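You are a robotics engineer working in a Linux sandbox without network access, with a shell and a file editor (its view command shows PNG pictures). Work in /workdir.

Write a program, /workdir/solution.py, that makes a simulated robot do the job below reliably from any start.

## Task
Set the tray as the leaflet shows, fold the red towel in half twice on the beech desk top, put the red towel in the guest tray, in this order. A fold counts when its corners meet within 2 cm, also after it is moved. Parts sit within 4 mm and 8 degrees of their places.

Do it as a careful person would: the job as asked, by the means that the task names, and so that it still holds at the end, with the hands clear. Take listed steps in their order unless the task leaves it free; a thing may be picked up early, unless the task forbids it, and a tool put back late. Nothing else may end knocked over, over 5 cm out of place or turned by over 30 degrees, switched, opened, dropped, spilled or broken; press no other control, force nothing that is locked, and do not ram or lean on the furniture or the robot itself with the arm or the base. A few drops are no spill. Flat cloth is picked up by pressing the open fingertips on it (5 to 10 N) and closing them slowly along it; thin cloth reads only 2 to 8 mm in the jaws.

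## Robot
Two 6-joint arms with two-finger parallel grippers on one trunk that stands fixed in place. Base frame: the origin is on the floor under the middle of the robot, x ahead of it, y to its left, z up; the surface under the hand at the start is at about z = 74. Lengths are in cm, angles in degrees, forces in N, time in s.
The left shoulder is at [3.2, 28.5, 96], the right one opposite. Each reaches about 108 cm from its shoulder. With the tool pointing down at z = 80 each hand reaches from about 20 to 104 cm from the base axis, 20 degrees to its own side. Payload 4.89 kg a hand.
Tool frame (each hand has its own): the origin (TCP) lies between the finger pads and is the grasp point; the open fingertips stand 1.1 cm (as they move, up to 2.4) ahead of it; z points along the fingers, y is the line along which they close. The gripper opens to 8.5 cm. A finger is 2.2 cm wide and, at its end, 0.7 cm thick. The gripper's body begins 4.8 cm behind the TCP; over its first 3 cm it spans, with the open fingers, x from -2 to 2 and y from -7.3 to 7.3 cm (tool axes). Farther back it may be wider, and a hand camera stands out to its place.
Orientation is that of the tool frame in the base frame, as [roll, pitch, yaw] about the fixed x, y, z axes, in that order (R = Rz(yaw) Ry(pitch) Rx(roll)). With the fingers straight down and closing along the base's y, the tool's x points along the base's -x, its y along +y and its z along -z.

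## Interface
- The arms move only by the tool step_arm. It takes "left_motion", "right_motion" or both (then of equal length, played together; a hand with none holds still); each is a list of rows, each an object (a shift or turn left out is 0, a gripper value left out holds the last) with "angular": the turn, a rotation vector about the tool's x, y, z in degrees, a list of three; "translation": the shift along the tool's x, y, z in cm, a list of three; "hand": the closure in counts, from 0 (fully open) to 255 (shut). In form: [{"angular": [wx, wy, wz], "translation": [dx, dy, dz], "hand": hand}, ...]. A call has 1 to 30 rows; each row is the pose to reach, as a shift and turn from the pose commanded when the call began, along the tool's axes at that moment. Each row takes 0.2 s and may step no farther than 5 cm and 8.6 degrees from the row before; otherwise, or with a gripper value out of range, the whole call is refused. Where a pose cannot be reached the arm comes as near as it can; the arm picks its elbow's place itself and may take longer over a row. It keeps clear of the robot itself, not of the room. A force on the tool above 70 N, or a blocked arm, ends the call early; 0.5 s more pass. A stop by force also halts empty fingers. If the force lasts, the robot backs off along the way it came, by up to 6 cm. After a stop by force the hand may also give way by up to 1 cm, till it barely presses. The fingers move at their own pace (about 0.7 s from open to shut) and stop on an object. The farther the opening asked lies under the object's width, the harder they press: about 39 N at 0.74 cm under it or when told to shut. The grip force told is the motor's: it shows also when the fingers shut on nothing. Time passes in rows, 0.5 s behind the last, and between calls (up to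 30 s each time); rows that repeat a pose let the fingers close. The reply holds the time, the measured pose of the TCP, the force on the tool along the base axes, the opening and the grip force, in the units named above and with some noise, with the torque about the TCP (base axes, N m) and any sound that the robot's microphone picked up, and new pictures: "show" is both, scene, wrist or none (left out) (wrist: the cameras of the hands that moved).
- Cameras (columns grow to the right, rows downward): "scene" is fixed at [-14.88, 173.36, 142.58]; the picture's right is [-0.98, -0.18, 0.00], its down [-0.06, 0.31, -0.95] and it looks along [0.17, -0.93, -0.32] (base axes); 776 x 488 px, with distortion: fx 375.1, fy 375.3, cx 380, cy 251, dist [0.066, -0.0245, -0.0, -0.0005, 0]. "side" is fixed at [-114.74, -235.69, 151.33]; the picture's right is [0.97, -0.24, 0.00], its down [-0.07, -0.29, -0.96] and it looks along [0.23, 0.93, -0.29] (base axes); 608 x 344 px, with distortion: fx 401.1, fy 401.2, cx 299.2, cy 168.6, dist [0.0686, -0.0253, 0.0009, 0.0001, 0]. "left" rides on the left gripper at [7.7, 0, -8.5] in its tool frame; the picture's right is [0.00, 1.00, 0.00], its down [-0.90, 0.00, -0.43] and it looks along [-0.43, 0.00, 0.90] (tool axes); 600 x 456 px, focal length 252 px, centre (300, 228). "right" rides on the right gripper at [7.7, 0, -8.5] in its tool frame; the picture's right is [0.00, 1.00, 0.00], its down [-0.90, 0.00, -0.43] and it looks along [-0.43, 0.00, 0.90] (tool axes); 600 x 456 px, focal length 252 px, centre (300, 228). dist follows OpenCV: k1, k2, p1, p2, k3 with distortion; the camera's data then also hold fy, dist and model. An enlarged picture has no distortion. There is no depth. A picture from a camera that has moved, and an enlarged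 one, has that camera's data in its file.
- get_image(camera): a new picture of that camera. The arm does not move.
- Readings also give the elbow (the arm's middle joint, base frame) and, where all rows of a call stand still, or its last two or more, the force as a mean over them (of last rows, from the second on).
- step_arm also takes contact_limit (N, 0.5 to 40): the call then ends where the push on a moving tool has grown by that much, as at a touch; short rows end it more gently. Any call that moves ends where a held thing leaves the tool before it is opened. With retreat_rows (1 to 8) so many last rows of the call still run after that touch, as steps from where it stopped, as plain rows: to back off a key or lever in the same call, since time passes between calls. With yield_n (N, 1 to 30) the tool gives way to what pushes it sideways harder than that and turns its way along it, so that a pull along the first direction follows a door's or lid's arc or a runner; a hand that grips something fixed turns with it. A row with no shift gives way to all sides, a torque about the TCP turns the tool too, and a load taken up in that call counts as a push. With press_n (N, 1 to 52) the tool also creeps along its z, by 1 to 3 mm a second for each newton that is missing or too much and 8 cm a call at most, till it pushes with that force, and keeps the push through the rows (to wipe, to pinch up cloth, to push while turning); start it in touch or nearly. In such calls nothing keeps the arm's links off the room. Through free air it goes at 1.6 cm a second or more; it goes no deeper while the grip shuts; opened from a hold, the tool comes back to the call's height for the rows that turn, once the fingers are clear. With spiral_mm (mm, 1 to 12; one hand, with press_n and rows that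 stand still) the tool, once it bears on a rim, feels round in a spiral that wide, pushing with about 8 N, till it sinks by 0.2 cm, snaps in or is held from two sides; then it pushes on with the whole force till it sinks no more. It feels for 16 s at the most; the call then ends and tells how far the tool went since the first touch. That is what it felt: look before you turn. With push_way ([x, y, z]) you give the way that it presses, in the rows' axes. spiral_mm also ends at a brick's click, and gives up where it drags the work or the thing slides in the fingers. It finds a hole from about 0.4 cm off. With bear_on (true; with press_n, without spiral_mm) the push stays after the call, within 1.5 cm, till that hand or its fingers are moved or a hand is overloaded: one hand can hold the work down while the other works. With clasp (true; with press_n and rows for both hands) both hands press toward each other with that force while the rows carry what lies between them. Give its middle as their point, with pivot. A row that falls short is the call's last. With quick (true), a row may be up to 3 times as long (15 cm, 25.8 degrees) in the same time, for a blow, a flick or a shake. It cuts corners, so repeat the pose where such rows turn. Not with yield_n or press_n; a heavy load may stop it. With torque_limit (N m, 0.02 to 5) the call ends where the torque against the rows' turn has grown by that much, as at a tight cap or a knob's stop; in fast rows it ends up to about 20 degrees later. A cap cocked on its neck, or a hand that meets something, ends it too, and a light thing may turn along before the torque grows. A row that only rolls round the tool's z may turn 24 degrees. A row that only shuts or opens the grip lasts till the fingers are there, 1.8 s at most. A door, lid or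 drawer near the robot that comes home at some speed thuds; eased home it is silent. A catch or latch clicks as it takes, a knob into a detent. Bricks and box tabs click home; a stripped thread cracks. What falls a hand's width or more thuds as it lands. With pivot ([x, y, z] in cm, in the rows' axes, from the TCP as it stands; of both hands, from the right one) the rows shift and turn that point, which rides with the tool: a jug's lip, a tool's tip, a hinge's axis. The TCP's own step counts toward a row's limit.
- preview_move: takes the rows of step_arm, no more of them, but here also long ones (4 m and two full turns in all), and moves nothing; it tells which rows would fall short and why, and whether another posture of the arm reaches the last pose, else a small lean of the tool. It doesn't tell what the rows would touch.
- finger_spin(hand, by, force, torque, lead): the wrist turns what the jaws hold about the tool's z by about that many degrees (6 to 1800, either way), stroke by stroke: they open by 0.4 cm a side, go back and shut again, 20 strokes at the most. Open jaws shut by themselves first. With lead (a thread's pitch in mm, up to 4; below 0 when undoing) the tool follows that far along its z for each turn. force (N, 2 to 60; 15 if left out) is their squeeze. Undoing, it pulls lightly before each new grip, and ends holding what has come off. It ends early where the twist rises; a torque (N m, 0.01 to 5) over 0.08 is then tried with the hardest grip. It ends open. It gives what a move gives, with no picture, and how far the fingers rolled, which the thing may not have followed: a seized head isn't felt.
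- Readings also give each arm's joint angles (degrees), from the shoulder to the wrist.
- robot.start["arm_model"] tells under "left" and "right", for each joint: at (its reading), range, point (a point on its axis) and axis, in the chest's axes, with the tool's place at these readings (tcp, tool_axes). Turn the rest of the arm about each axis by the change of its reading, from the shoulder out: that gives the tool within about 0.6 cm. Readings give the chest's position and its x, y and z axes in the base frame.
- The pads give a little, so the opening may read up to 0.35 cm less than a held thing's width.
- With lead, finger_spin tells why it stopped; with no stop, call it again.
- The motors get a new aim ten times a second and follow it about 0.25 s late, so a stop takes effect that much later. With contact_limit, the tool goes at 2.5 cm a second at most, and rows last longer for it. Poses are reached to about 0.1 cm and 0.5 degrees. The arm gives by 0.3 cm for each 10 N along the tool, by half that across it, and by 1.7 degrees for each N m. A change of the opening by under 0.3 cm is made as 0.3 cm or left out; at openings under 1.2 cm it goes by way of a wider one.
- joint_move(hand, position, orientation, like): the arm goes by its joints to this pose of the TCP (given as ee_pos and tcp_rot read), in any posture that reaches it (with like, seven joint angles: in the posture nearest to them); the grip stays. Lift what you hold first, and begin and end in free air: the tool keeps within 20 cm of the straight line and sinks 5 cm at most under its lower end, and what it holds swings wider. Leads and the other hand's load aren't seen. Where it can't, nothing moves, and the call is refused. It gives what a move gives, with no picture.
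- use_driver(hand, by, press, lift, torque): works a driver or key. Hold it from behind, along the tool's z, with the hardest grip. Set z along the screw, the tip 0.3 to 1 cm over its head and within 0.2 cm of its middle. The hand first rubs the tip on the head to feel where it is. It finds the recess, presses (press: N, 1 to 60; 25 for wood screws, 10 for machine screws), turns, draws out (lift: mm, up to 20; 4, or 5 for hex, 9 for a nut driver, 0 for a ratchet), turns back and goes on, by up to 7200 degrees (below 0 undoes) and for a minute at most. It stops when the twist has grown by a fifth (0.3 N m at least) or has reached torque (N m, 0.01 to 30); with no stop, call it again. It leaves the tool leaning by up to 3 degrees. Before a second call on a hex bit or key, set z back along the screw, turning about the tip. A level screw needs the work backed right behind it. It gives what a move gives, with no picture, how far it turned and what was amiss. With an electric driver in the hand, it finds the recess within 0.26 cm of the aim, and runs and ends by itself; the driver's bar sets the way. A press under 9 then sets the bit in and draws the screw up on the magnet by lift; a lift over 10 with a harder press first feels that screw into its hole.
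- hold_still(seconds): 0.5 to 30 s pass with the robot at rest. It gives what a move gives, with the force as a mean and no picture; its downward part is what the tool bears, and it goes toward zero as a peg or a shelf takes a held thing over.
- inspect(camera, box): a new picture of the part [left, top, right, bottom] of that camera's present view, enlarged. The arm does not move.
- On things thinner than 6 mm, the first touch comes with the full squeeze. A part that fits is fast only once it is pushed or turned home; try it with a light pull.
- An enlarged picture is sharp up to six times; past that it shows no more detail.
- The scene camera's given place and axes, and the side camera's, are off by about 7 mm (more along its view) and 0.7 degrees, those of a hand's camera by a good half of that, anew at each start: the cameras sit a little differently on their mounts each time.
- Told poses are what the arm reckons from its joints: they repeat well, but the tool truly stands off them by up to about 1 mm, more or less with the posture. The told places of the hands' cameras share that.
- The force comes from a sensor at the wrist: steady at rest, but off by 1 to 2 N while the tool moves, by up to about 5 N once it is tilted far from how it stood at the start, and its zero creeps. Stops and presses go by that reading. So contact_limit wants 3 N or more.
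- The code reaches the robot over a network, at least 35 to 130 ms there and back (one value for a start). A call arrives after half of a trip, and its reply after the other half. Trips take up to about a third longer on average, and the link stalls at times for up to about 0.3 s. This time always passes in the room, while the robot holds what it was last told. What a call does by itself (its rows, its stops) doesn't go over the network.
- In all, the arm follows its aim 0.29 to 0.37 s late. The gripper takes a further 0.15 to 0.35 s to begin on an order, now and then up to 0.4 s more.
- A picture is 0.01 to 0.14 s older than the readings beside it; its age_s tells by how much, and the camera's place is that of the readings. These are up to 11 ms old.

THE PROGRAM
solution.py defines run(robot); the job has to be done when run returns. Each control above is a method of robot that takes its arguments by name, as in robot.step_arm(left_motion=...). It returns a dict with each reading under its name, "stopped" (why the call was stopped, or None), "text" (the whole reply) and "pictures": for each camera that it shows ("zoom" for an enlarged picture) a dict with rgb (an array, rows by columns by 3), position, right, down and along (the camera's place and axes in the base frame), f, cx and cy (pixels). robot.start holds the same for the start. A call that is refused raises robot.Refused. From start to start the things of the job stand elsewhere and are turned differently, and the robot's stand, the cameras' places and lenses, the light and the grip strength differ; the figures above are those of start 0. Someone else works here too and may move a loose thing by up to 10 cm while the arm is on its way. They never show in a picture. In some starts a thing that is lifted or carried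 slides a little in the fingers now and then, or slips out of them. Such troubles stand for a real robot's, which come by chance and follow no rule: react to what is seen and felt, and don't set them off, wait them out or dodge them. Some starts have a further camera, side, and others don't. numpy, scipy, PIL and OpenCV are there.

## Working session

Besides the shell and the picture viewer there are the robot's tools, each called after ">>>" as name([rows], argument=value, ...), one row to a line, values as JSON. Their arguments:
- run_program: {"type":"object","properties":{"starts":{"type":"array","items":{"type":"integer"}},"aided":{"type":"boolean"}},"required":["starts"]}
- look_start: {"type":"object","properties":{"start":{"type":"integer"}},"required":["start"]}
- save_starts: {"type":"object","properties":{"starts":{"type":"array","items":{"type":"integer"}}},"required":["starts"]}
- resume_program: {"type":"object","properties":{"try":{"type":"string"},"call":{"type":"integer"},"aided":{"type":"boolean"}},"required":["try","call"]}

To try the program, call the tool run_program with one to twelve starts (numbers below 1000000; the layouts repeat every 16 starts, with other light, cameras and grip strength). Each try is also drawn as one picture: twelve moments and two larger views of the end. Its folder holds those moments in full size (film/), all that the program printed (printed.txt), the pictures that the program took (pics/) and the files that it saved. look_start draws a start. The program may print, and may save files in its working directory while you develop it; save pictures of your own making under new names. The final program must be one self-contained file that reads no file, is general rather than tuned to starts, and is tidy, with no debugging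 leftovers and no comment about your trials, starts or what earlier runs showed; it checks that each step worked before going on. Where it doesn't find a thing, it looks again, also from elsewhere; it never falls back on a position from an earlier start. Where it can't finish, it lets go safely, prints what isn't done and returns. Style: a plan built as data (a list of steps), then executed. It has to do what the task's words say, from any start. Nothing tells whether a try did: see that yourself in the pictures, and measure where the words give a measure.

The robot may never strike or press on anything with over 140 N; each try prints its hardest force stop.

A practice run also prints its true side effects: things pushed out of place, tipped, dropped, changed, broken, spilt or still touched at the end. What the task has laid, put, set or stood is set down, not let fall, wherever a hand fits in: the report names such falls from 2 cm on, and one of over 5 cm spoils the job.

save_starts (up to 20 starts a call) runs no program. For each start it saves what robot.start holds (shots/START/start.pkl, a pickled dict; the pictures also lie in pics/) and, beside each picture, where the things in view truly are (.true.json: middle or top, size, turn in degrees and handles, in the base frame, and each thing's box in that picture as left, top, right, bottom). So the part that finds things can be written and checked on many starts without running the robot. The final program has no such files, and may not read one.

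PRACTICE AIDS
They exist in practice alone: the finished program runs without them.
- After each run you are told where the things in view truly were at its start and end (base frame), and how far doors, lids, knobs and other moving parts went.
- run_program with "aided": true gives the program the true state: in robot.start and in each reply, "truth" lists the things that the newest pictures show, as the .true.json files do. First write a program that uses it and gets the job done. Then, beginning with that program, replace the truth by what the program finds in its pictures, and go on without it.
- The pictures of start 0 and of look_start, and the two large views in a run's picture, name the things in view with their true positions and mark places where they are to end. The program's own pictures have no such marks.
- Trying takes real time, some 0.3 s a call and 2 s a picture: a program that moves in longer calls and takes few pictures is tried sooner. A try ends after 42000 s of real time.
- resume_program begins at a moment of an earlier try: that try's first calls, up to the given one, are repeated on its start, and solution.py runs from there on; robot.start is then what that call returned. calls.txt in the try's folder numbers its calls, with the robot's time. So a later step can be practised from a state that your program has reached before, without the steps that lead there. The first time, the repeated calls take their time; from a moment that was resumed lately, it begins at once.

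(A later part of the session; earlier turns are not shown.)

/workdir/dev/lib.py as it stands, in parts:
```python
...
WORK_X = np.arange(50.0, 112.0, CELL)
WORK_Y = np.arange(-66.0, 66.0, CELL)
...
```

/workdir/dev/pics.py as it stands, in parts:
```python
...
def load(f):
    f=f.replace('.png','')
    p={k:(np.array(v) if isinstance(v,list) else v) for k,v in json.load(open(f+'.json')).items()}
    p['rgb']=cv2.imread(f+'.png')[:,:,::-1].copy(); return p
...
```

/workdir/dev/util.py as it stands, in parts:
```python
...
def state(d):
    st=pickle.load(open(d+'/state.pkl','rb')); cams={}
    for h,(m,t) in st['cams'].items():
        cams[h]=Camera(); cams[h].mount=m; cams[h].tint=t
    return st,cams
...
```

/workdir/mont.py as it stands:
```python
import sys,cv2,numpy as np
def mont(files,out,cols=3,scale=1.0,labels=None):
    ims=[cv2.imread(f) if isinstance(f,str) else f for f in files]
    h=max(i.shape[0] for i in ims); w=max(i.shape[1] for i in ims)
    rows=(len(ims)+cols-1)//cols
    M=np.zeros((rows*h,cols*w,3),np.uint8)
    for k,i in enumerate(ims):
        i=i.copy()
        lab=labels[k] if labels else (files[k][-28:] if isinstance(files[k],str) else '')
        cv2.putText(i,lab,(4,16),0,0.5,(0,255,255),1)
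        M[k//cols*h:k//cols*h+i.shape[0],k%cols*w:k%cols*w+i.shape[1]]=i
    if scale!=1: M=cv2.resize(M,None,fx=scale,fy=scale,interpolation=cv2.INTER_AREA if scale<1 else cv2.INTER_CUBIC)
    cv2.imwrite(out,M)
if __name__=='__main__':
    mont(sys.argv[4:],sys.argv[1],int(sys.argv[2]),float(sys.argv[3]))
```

View /workdir/view/a.png

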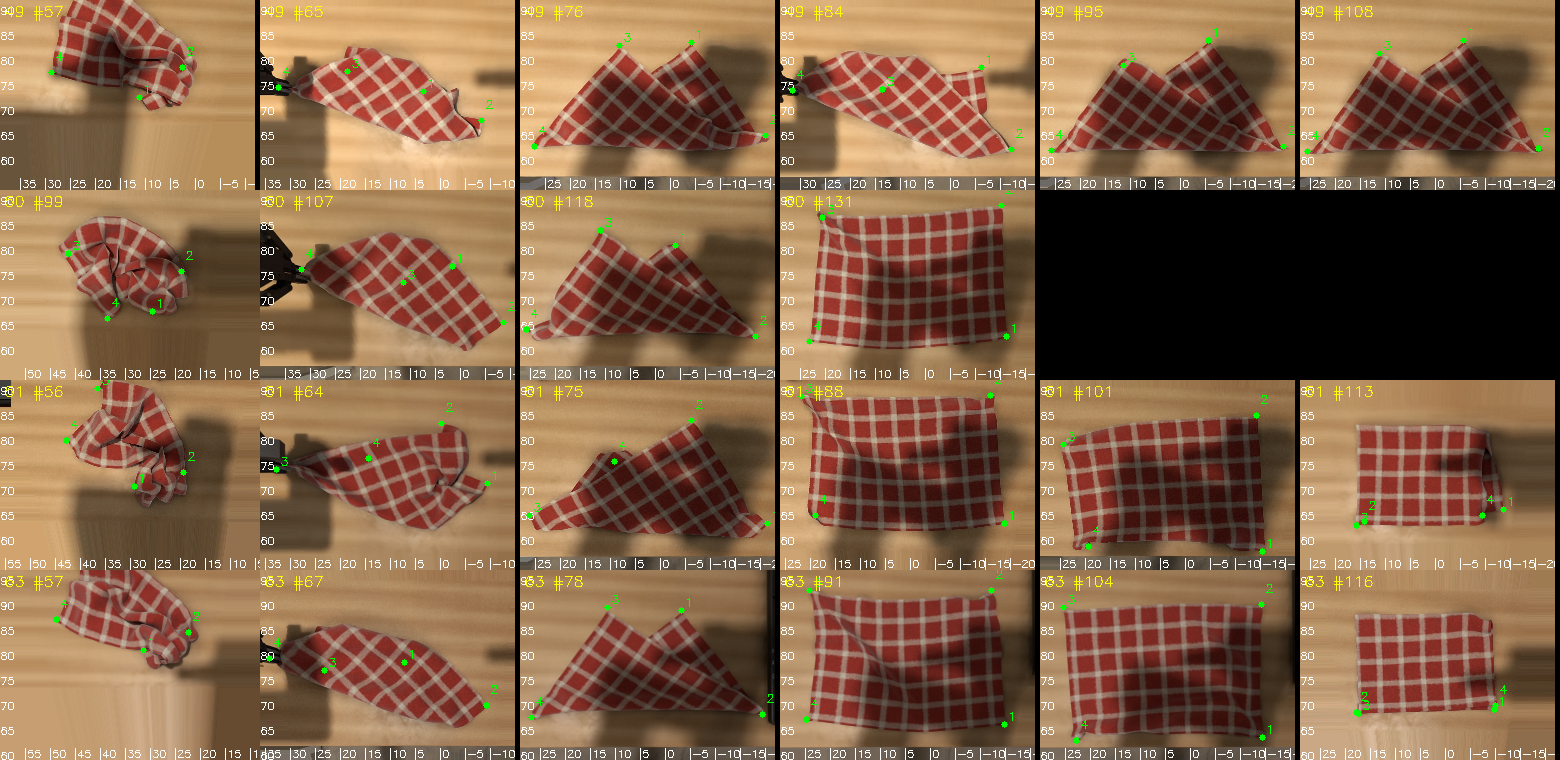

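```bash
cd /workdir && for s in 48 54 50; do echo == $s; sed -n '14,42p' runs/015_start$s/log.txt | cut -c1-220; cat runs/015_start$s/printed.txt | tail -5; done
cd dev; python - <<'E'
from util import *
for d in sorted(glob.glob('/workdir/runs/01[35]_start*')+glob.glob('/workdir/runs/00[78]_start*')):
    st=pickle.load(open(d+'/state.pkl','rb')); w=st.get('wood')
    if w is None: continue
    f=st.get('front'); out=[]
    for y in (-15,-5,5,15,25,35,45):
        col=w[:,np.argmin(abs(WORK_Y-y))]; idx=np.nonzero(col)[0]; out.append(WORK_X[idx.max()] if len(idx) else None)
    print(d[-14:],f,out,st['places']['large ring'].round(1))
E
```

```text
== 48
front 57.25 2.3 7.0 4.5 4.5
#13 140s step_arm t=50.5 | r13 [91.0, -10.72, 84.81] [180.0, 4.9, -180.0] F[-0.2, -0.2, -0.2] o8.51 show=wrist
   sight clay cup [ 91.23 -10.86  74.  ] was [ 91.24 -10.82  74.  ] share 0.83 score 0.80
#14 144s step_arm t=51.7 | r2 [91.1, -10.84, 84.84] [180.0, 5.0, -180.0] F[0.1, 0.3, -0.1] o8.51 
#15 151s step_arm t=54.3 | r2 [91.12, -10.84, 80.04] [180.0, 5.0, -180.0] F[0.4, 0.6, 0.8] o8.51 contact_limit=6.0 show=wrist
   between [-0.04 -0.02  0.  ] share 0.62
#16 156s step_arm t=56.0 | r2 [91.12, -10.85, 80.06] [180.0, 5.0, -180.0] F[0.1, 0.0, 0.7] o5.68 
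#17 161s step_arm t=57.4 | r3 [91.09, -10.85, 83.37] [180.0, 5.0, -180.0] F[1.0, 0.0, 2.0] o5.00  STOP stopped in row 3 (right hand): the held thing left the tool; the comma
#18 164s step_arm t=58.6 | r3 [91.07, -10.86, 90.97] [180.0, 5.1, -180.0] F[0.7, 0.0, 0.3] o8.51 
#19 170s step_arm t=60.7 | r7 [77.98, -24.99, 105.99] [179.9, 0.1, 180.0] F[0.6, 0.4, -0.3] o8.51 show=wrist
   find_again clay cup [ 88.5  -12.25  74.  ] share 0.25 score 0.77
#20 176s step_arm t=62.8 | r6 [74.01, -3.99, 105.95] [179.9, -0.2, -160.3] F[0.1, 0.3, 0.1] o8.51 show=wrist
   find_again clay cup [ 88.75 -10.5   74.  ] share 0.29 score 0.52
#21 183s step_arm t=65.9 | r11 [70.04, -45.01, 106.03] [179.7, 0.0, 160.0] F[0.5, 0.1, 0.1] o8.51 show=wrist
   find_again clay cup [ 89.  -12.5  74. ] share 0.29 score 0.44
    find_again(bench, part)
    ~~~~~~~~~~^^^^^^^^^^^^^
  File "solution.py", line 687, in find_again
    raise Trouble(f"the {part.name} is not to be found")
<run_path>.Trouble: the clay cup is not to be found
== 54
front 62.25 2.3 7.5 4.5 8.0
#13 149s step_arm t=50.7 | r12 [89.41, -15.23, 84.79] [-180.0, 5.2, 150.3] F[0.4, 0.2, 0.2] o8.51 show=wrist
   sight clay cup [ 89.5  -15.38  74.02] was [ 89.54 -15.38  74.02] share 0.83 score 0.84
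#14 152s step_arm t=51.9 | r2 [89.37, -15.27, 84.79] [-180.0, 5.2, 150.3] F[0.2, -0.2, 0.4] o8.51 
#15 159s step_arm t=54.5 | r2 [89.36, -15.3, 80.0] [180.0, 5.2, 149.8] F[0.3, -0.8, 0.2] o8.51 contact_limit=6.0 show=wrist
   between [ 0.06 -0.04  0.  ] share 0.69
#16 163s step_arm t=56.5 | r2 [89.36, -15.3, 80.02] [180.0, 5.2, 149.8] F[0.2, -0.7, 0.2] o5.81 
#17 168s step_arm t=57.8 | r3 [89.35, -15.28, 83.23] [180.0, 5.2, 149.8] F[0.0, -0.2, -1.7] o5.81 
#18 177s step_arm t=60.5 | r9 [95.07, -36.05, 83.47] [179.7, 4.7, 177.8] F[0.1, -0.6, 1.9] o5.02 show=wrist STOP stopped in row 8 (right hand): the held thing left the tool; the comma
#19 181s step_arm t=61.9 | r3 [95.09, -35.96, 90.98] [179.7, 4.8, 177.7] F[0.3, -0.4, -1.3] o8.51 
#20 187s step_arm t=64.0 | r7 [77.97, -24.9, 105.89] [-179.8, 0.1, 179.8] F[0.7, 0.0, -0.4] o8.51 show=wrist
   find_again clay cup [ 91.5  -32.25  74.02] share 0.32 score 0.64
#21 193s step_arm t=66.0 | r6 [74.05, -3.93, 105.95] [180.0, 0.1, -159.9] F[0.0, -0.6, -0.4] o8.51 show=wrist
   find_again clay cup [ 91.75 -34.5   74.02] share 0.29 score 0.47
#22 201s step_arm t=69.3 | r11 [69.99, -44.96, 106.03] [179.7, -0.2, 160.0] F[-0.3, 0.8, -0.2] o8.51 show=wrist
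   find_again clay cup [ 91.75 -34.25  74.02] share 0.31 score 0.46
    find_again(bench, part)
    ~~~~~~~~~~^^^^^^^^^^^^^
  File "solution.py", line 687, in find_again
    raise Trouble(f"the {part.name} is not to be found")
<run_path>.Trouble: the clay cup is not to be found
== 50
front 57.25 2.3 8.0 3.5 6.0
#13 146s step_arm t=50.3 | r12 [91.91, -15.76, 84.68] [-179.9, 0.0, 170.2] F[0.2, -0.4, 0.6] o8.51 show=wrist
   sight clay cup [ 91.93 -15.72  73.98] was [ 91.95 -15.77  73.98] share 0.85 score 0.86
#14 149s step_arm t=51.4 | r2 [91.94, -15.69, 84.73] [-179.9, 0.0, 170.2] F[-0.3, -0.4, 0.9] o8.51 
#15 156s step_arm t=54.0 | r2 [91.91, -15.73, 79.9] [-179.9, 0.0, 170.2] F[0.6, 0.3, 0.4] o8.51 contact_limit=6.0 show=wrist
   between [ 0.02 -0.02  0.  ] share 0.81
#16 163s step_arm t=56.2 | r2 [91.91, -15.73, 79.92] [-179.9, 0.0, 169.7] F[0.3, 0.0, 0.7] o5.78 
#17 167s step_arm t=57.5 | r3 [91.98, -15.72, 83.16] [-179.9, 0.0, 169.7] F[0.3, 0.0, -0.4] o5.78 
#18 173s step_arm t=59.1 | r7 [90.86, -28.64, 83.07] [179.8, 0.1, 177.8] F[0.3, 0.5, -0.2] o5.02 show=wrist STOP stopped in row 5 (right hand): the held thing left the tool; the comma
#19 176s step_arm t=60.4 | r3 [90.84, -28.62, 91.04] [179.8, 0.1, 177.7] F[0.4, 0.3, 0.3] o8.51 
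#20 181s step_arm t=62.3 | r6 [77.97, -24.99, 105.96] [-179.8, -0.2, 179.7] F[1.2, -0.1, -0.5] o8.51 show=wrist
   find_again clay cup [ 91.25 -21.5   73.98] share 0.44 score 0.71
#21 187s step_arm t=64.4 | r6 [73.98, -3.95, 106.07] [-179.9, 0.1, -159.9] F[0.7, 0.2, -0.3] o8.51 show=wrist
   find_again clay cup [ 91.25 -21.75  73.98] share 0.55 score 0.65
#22 195s step_arm t=67.1 | r9 [91.27, -21.77, 84.75] [180.0, 0.1, -179.8] F[0.9, -0.4, 0.2] o8.51 show=wrist
   sight clay cup [ 91.47 -21.49  73.98] was [ 91.25 -21.75  73.98] share 0.81 score 0.84
#23 198s step_arm t=68.3 | r2 [91.44, -21.44, 84.77] [180.0, 0.1, -179.8] F[0.4, 0.0, 0.0] o8.51 
#24 204s step_arm t=70.9 | r2 [91.47, -21.46, 80.02] [180.0, 0.1, -179.8] F[0.7, -0.1, 0.5] o8.51 contact_limit=6.0 show=wrist
   between [-0.02  0.01  0.  ] share 0.70
#25 210s step_arm t=72.8 | r2 [91.47, -21.46, 80.02] [179.9, 0.2, 179.7] F[1.1, -0.2, 1.0] o5.81 
#26 214s step_arm t=74.2 | r3 [91.45, -21.48, 83.19] [180.0, 0.1, 179.7] F[0.4, -0.4, -1.1] o5.81 
#27 221s step_arm t=75.8 | r5 [90.47, -32.6, 83.16] [180.0, 0.2, 179.7] F[0.8, 0.7, -0.3] o5.81 show=wrist
   held clay cup [ 0.05 -0.01  0.    0.    0.  ] 0.58 [-0.05 -0.01  0.04 -0.49  0.  ] 0.59
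   sight large ring [ 92.   -40.06  74.48] was [ 91.98 -40.07  74.48] share 0.57 score 0.28
#28 229s step_arm t=78.1 | r5 [92.08, -40.09, 82.84] [179.7, 0.4, -179.7] F[-1.2, -0.3, 10.3] o5.89 show=wrist
   held clay cup [-0.42  0.19  0.    0.    0.  ] 0.17 [-1.32  0.02 -1.38 -7.01 -0.04] 0.33
#29 233s step_arm t=79.5 | r2 [92.5, -40.05, 83.56] [-179.8, 6.8, -180.0] F[0.6, -0.2, -1.0] o5.89 
#30 239s step_arm t=80.9 | r10 [92.44, -40.0, 82.99] [-179.8, 6.8, -180.0] F[0.1, 0.7, 1.0] o5.89 contact_limit=3.5 STOP stopped in row 4 (right hand): the force on the tool changed by as muc
   seat error [ 0.01  0.06  0.99 -0.01 -0.21 -0.2 ]
once more: the right hand was stopped: stopped in row 5 (right hand): the held thing left the tool; the commanded pose is now the measured one
once more: the clay cup is not where it was
FAILED the towel is not in the left hand
ns/007_start17 None [np.float64(97.0), np.float64(97.75), np.float64(98.75), np.float64(99.5), np.float64(111.75), np.float64(111.75), np.float64(111.75)] [ 92.1 -50.   74.5]
ns/007_start19 None [np.float64(111.75), np.float64(96.25), np.float64(94.75), np.float64(93.25), np.float64(93.5), np.float64(111.75), np.float64(110.25)] [ 92.1 -44.9  74.5]
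ns/007_start20 None [np.float64(98.75), np.float64(98.75), np.float64(99.0), np.float64(99.0), np.float64(111.75), np.float64(111.75), np.float64(111.75)] [ 92.  -45.   74.5]
ns/007_start23 None [np.float64(96.25), np.float64(95.5), np.float64(95.0), np.float64(99.75), np.float64(111.75), np.float64(111.75), np.float64(111.75)] [ 92.  -39.9  74.5]
ns/007_start24 None [np.float64(98.75), np.float64(99.0), np.float64(99.25), np.float64(99.5), np.float64(111.75), np.float64(111.75), np.float64(111.75)] [ 92.1 -40.2  74.4]
ns/007_start26 None [np.float64(98.25), np.float64(98.25), np.float64(98.0), np.float64(98.0), np.float64(111.75), np.float64(111.75), np.float64(111.75)] [ 92.  -45.   74.5]
ns/008_start16 None [np.float64(96.75), np.float64(96.75), np.float64(97.0), np.float64(97.25), np.float64(111.75), np.float64(111.75), np.float64(111.75)] [ 92.  -44.9  74.4]
ns/008_start18 None [np.float64(100.0), np.float64(99.75), np.float64(99.25), np.float64(99.0), np.float64(111.75), np.float64(111.75), np.float64(111.75)] [ 92.  -40.1  74.5]
ns/008_start21 None [np.float64(98.5), np.float64(96.5), np.float64(94.5), np.float64(92.5), np.float64(111.75), np.float64(111.75), np.float64(111.75)] [ 92.1 -45.   74.5]
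ns/008_start22 None [np.float64(102.0), np.float64(99.75), np.float64(99.5), np.float64(98.5), np.float64(111.75), np.float64(111.75), np.float64(111.75)] [ 97.  -44.9  74.5]
ns/008_start27 None [np.float64(99.0), np.float64(99.0), np.float64(98.75), np.float64(98.75), np.float64(111.75), np.float64(111.75), np.float64(111.75)] [ 92.1 -39.9  74.5]
ns/008_start29 None [np.float64(99.0), np.float64(99.25), np.float64(99.25), np.float64(99.25), np.float64(111.75), np.float64(111.75), np.float64(111.75)] [ 92.  -40.   74.5]
ns/013_start33 57.25 [np.float64(97.25), np.float64(98.0), np.float64(99.0), np.float64(99.75), np.float64(111.75), np.float64(111.75), np.float64(111.75)] [ 92.1 -50.   74.5]
ns/013_start37 57.25 [np.float64(98.25), np.float64(96.5), np.float64(94.5), np.float64(92.5), np.float64(111.75), np.float64(111.75), np.float64(111.75)] [ 92.1 -45.1  74.5]
ns/013_start38 62.0 [np.float64(101.5), np.float64(99.5), np.float64(99.25), np.float64(98.0), np.float64(111.75), np.float64(111.75), np.float64(111.75)] [ 97.1 -45.1  74.5]
ns/013_start42 57.25 [np.float64(98.75), np.float64(98.75), np.float64(98.5), np.float64(98.5), np.float64(111.75), np.float64(111.75), np.float64(111.75)] [ 92.  -45.1  74.5]
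ns/013_start46 57.25 [np.float64(98.25), np.float64(98.25), np.float64(98.25), np.float64(98.25), np.float64(111.75), np.float64(111.75), np.float64(111.75)] [ 92.1 -45.1  74.4]
ns/013_start47 62.25 [np.float64(111.75), np.float64(99.75), np.float64(99.75), np.float64(102.25), np.float64(105.25), np.float64(106.0), np.float64(111.75)] [ 97.1 -35.   74.6]
ns/015_start48 57.25 [np.float64(96.5), np.float64(96.75), np.float64(97.0), np.float64(97.25), np.float64(111.5), np.float64(111.75), np.float64(111.75)] [ 92.  -44.9  74.5]
ns/015_start49 57.0 [np.float64(96.5), np.float64(97.5), np.float64(98.25), np.float64(99.25), np.float64(111.75), np.float64(111.75), np.float64(111.75)] [ 92.  -50.   74.5]
ns/015_start50 57.25 [np.float64(99.75), np.float64(99.5), np.float64(99.0), np.float64(98.75), np.float64(111.75), np.float64(111.75), np.float64(111.75)] [ 92.  -40.   74.5]
ns/015_start51 57.25 [np.float64(97.75), np.float64(96.5), np.float64(95.0), np.float64(93.75), np.float64(95.5), np.float64(111.75), np.float64(111.75)] [ 92.1 -45.1  74.5]
ns/015_start54 62.25 [np.float64(101.5), np.float64(99.75), np.float64(99.75), np.float64(98.5), np.float64(111.75), np.float64(111.75), np.float64(111.75)] [ 97.1 -45.1  74.5]
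ns/015_start63 62.25 [np.float64(111.75), np.float64(99.75), np.float64(99.75), np.float64(103.0), np.float64(106.0), np.float64(110.0), np.float64(111.75)] [ 97.1 -35.1  74.5]
```

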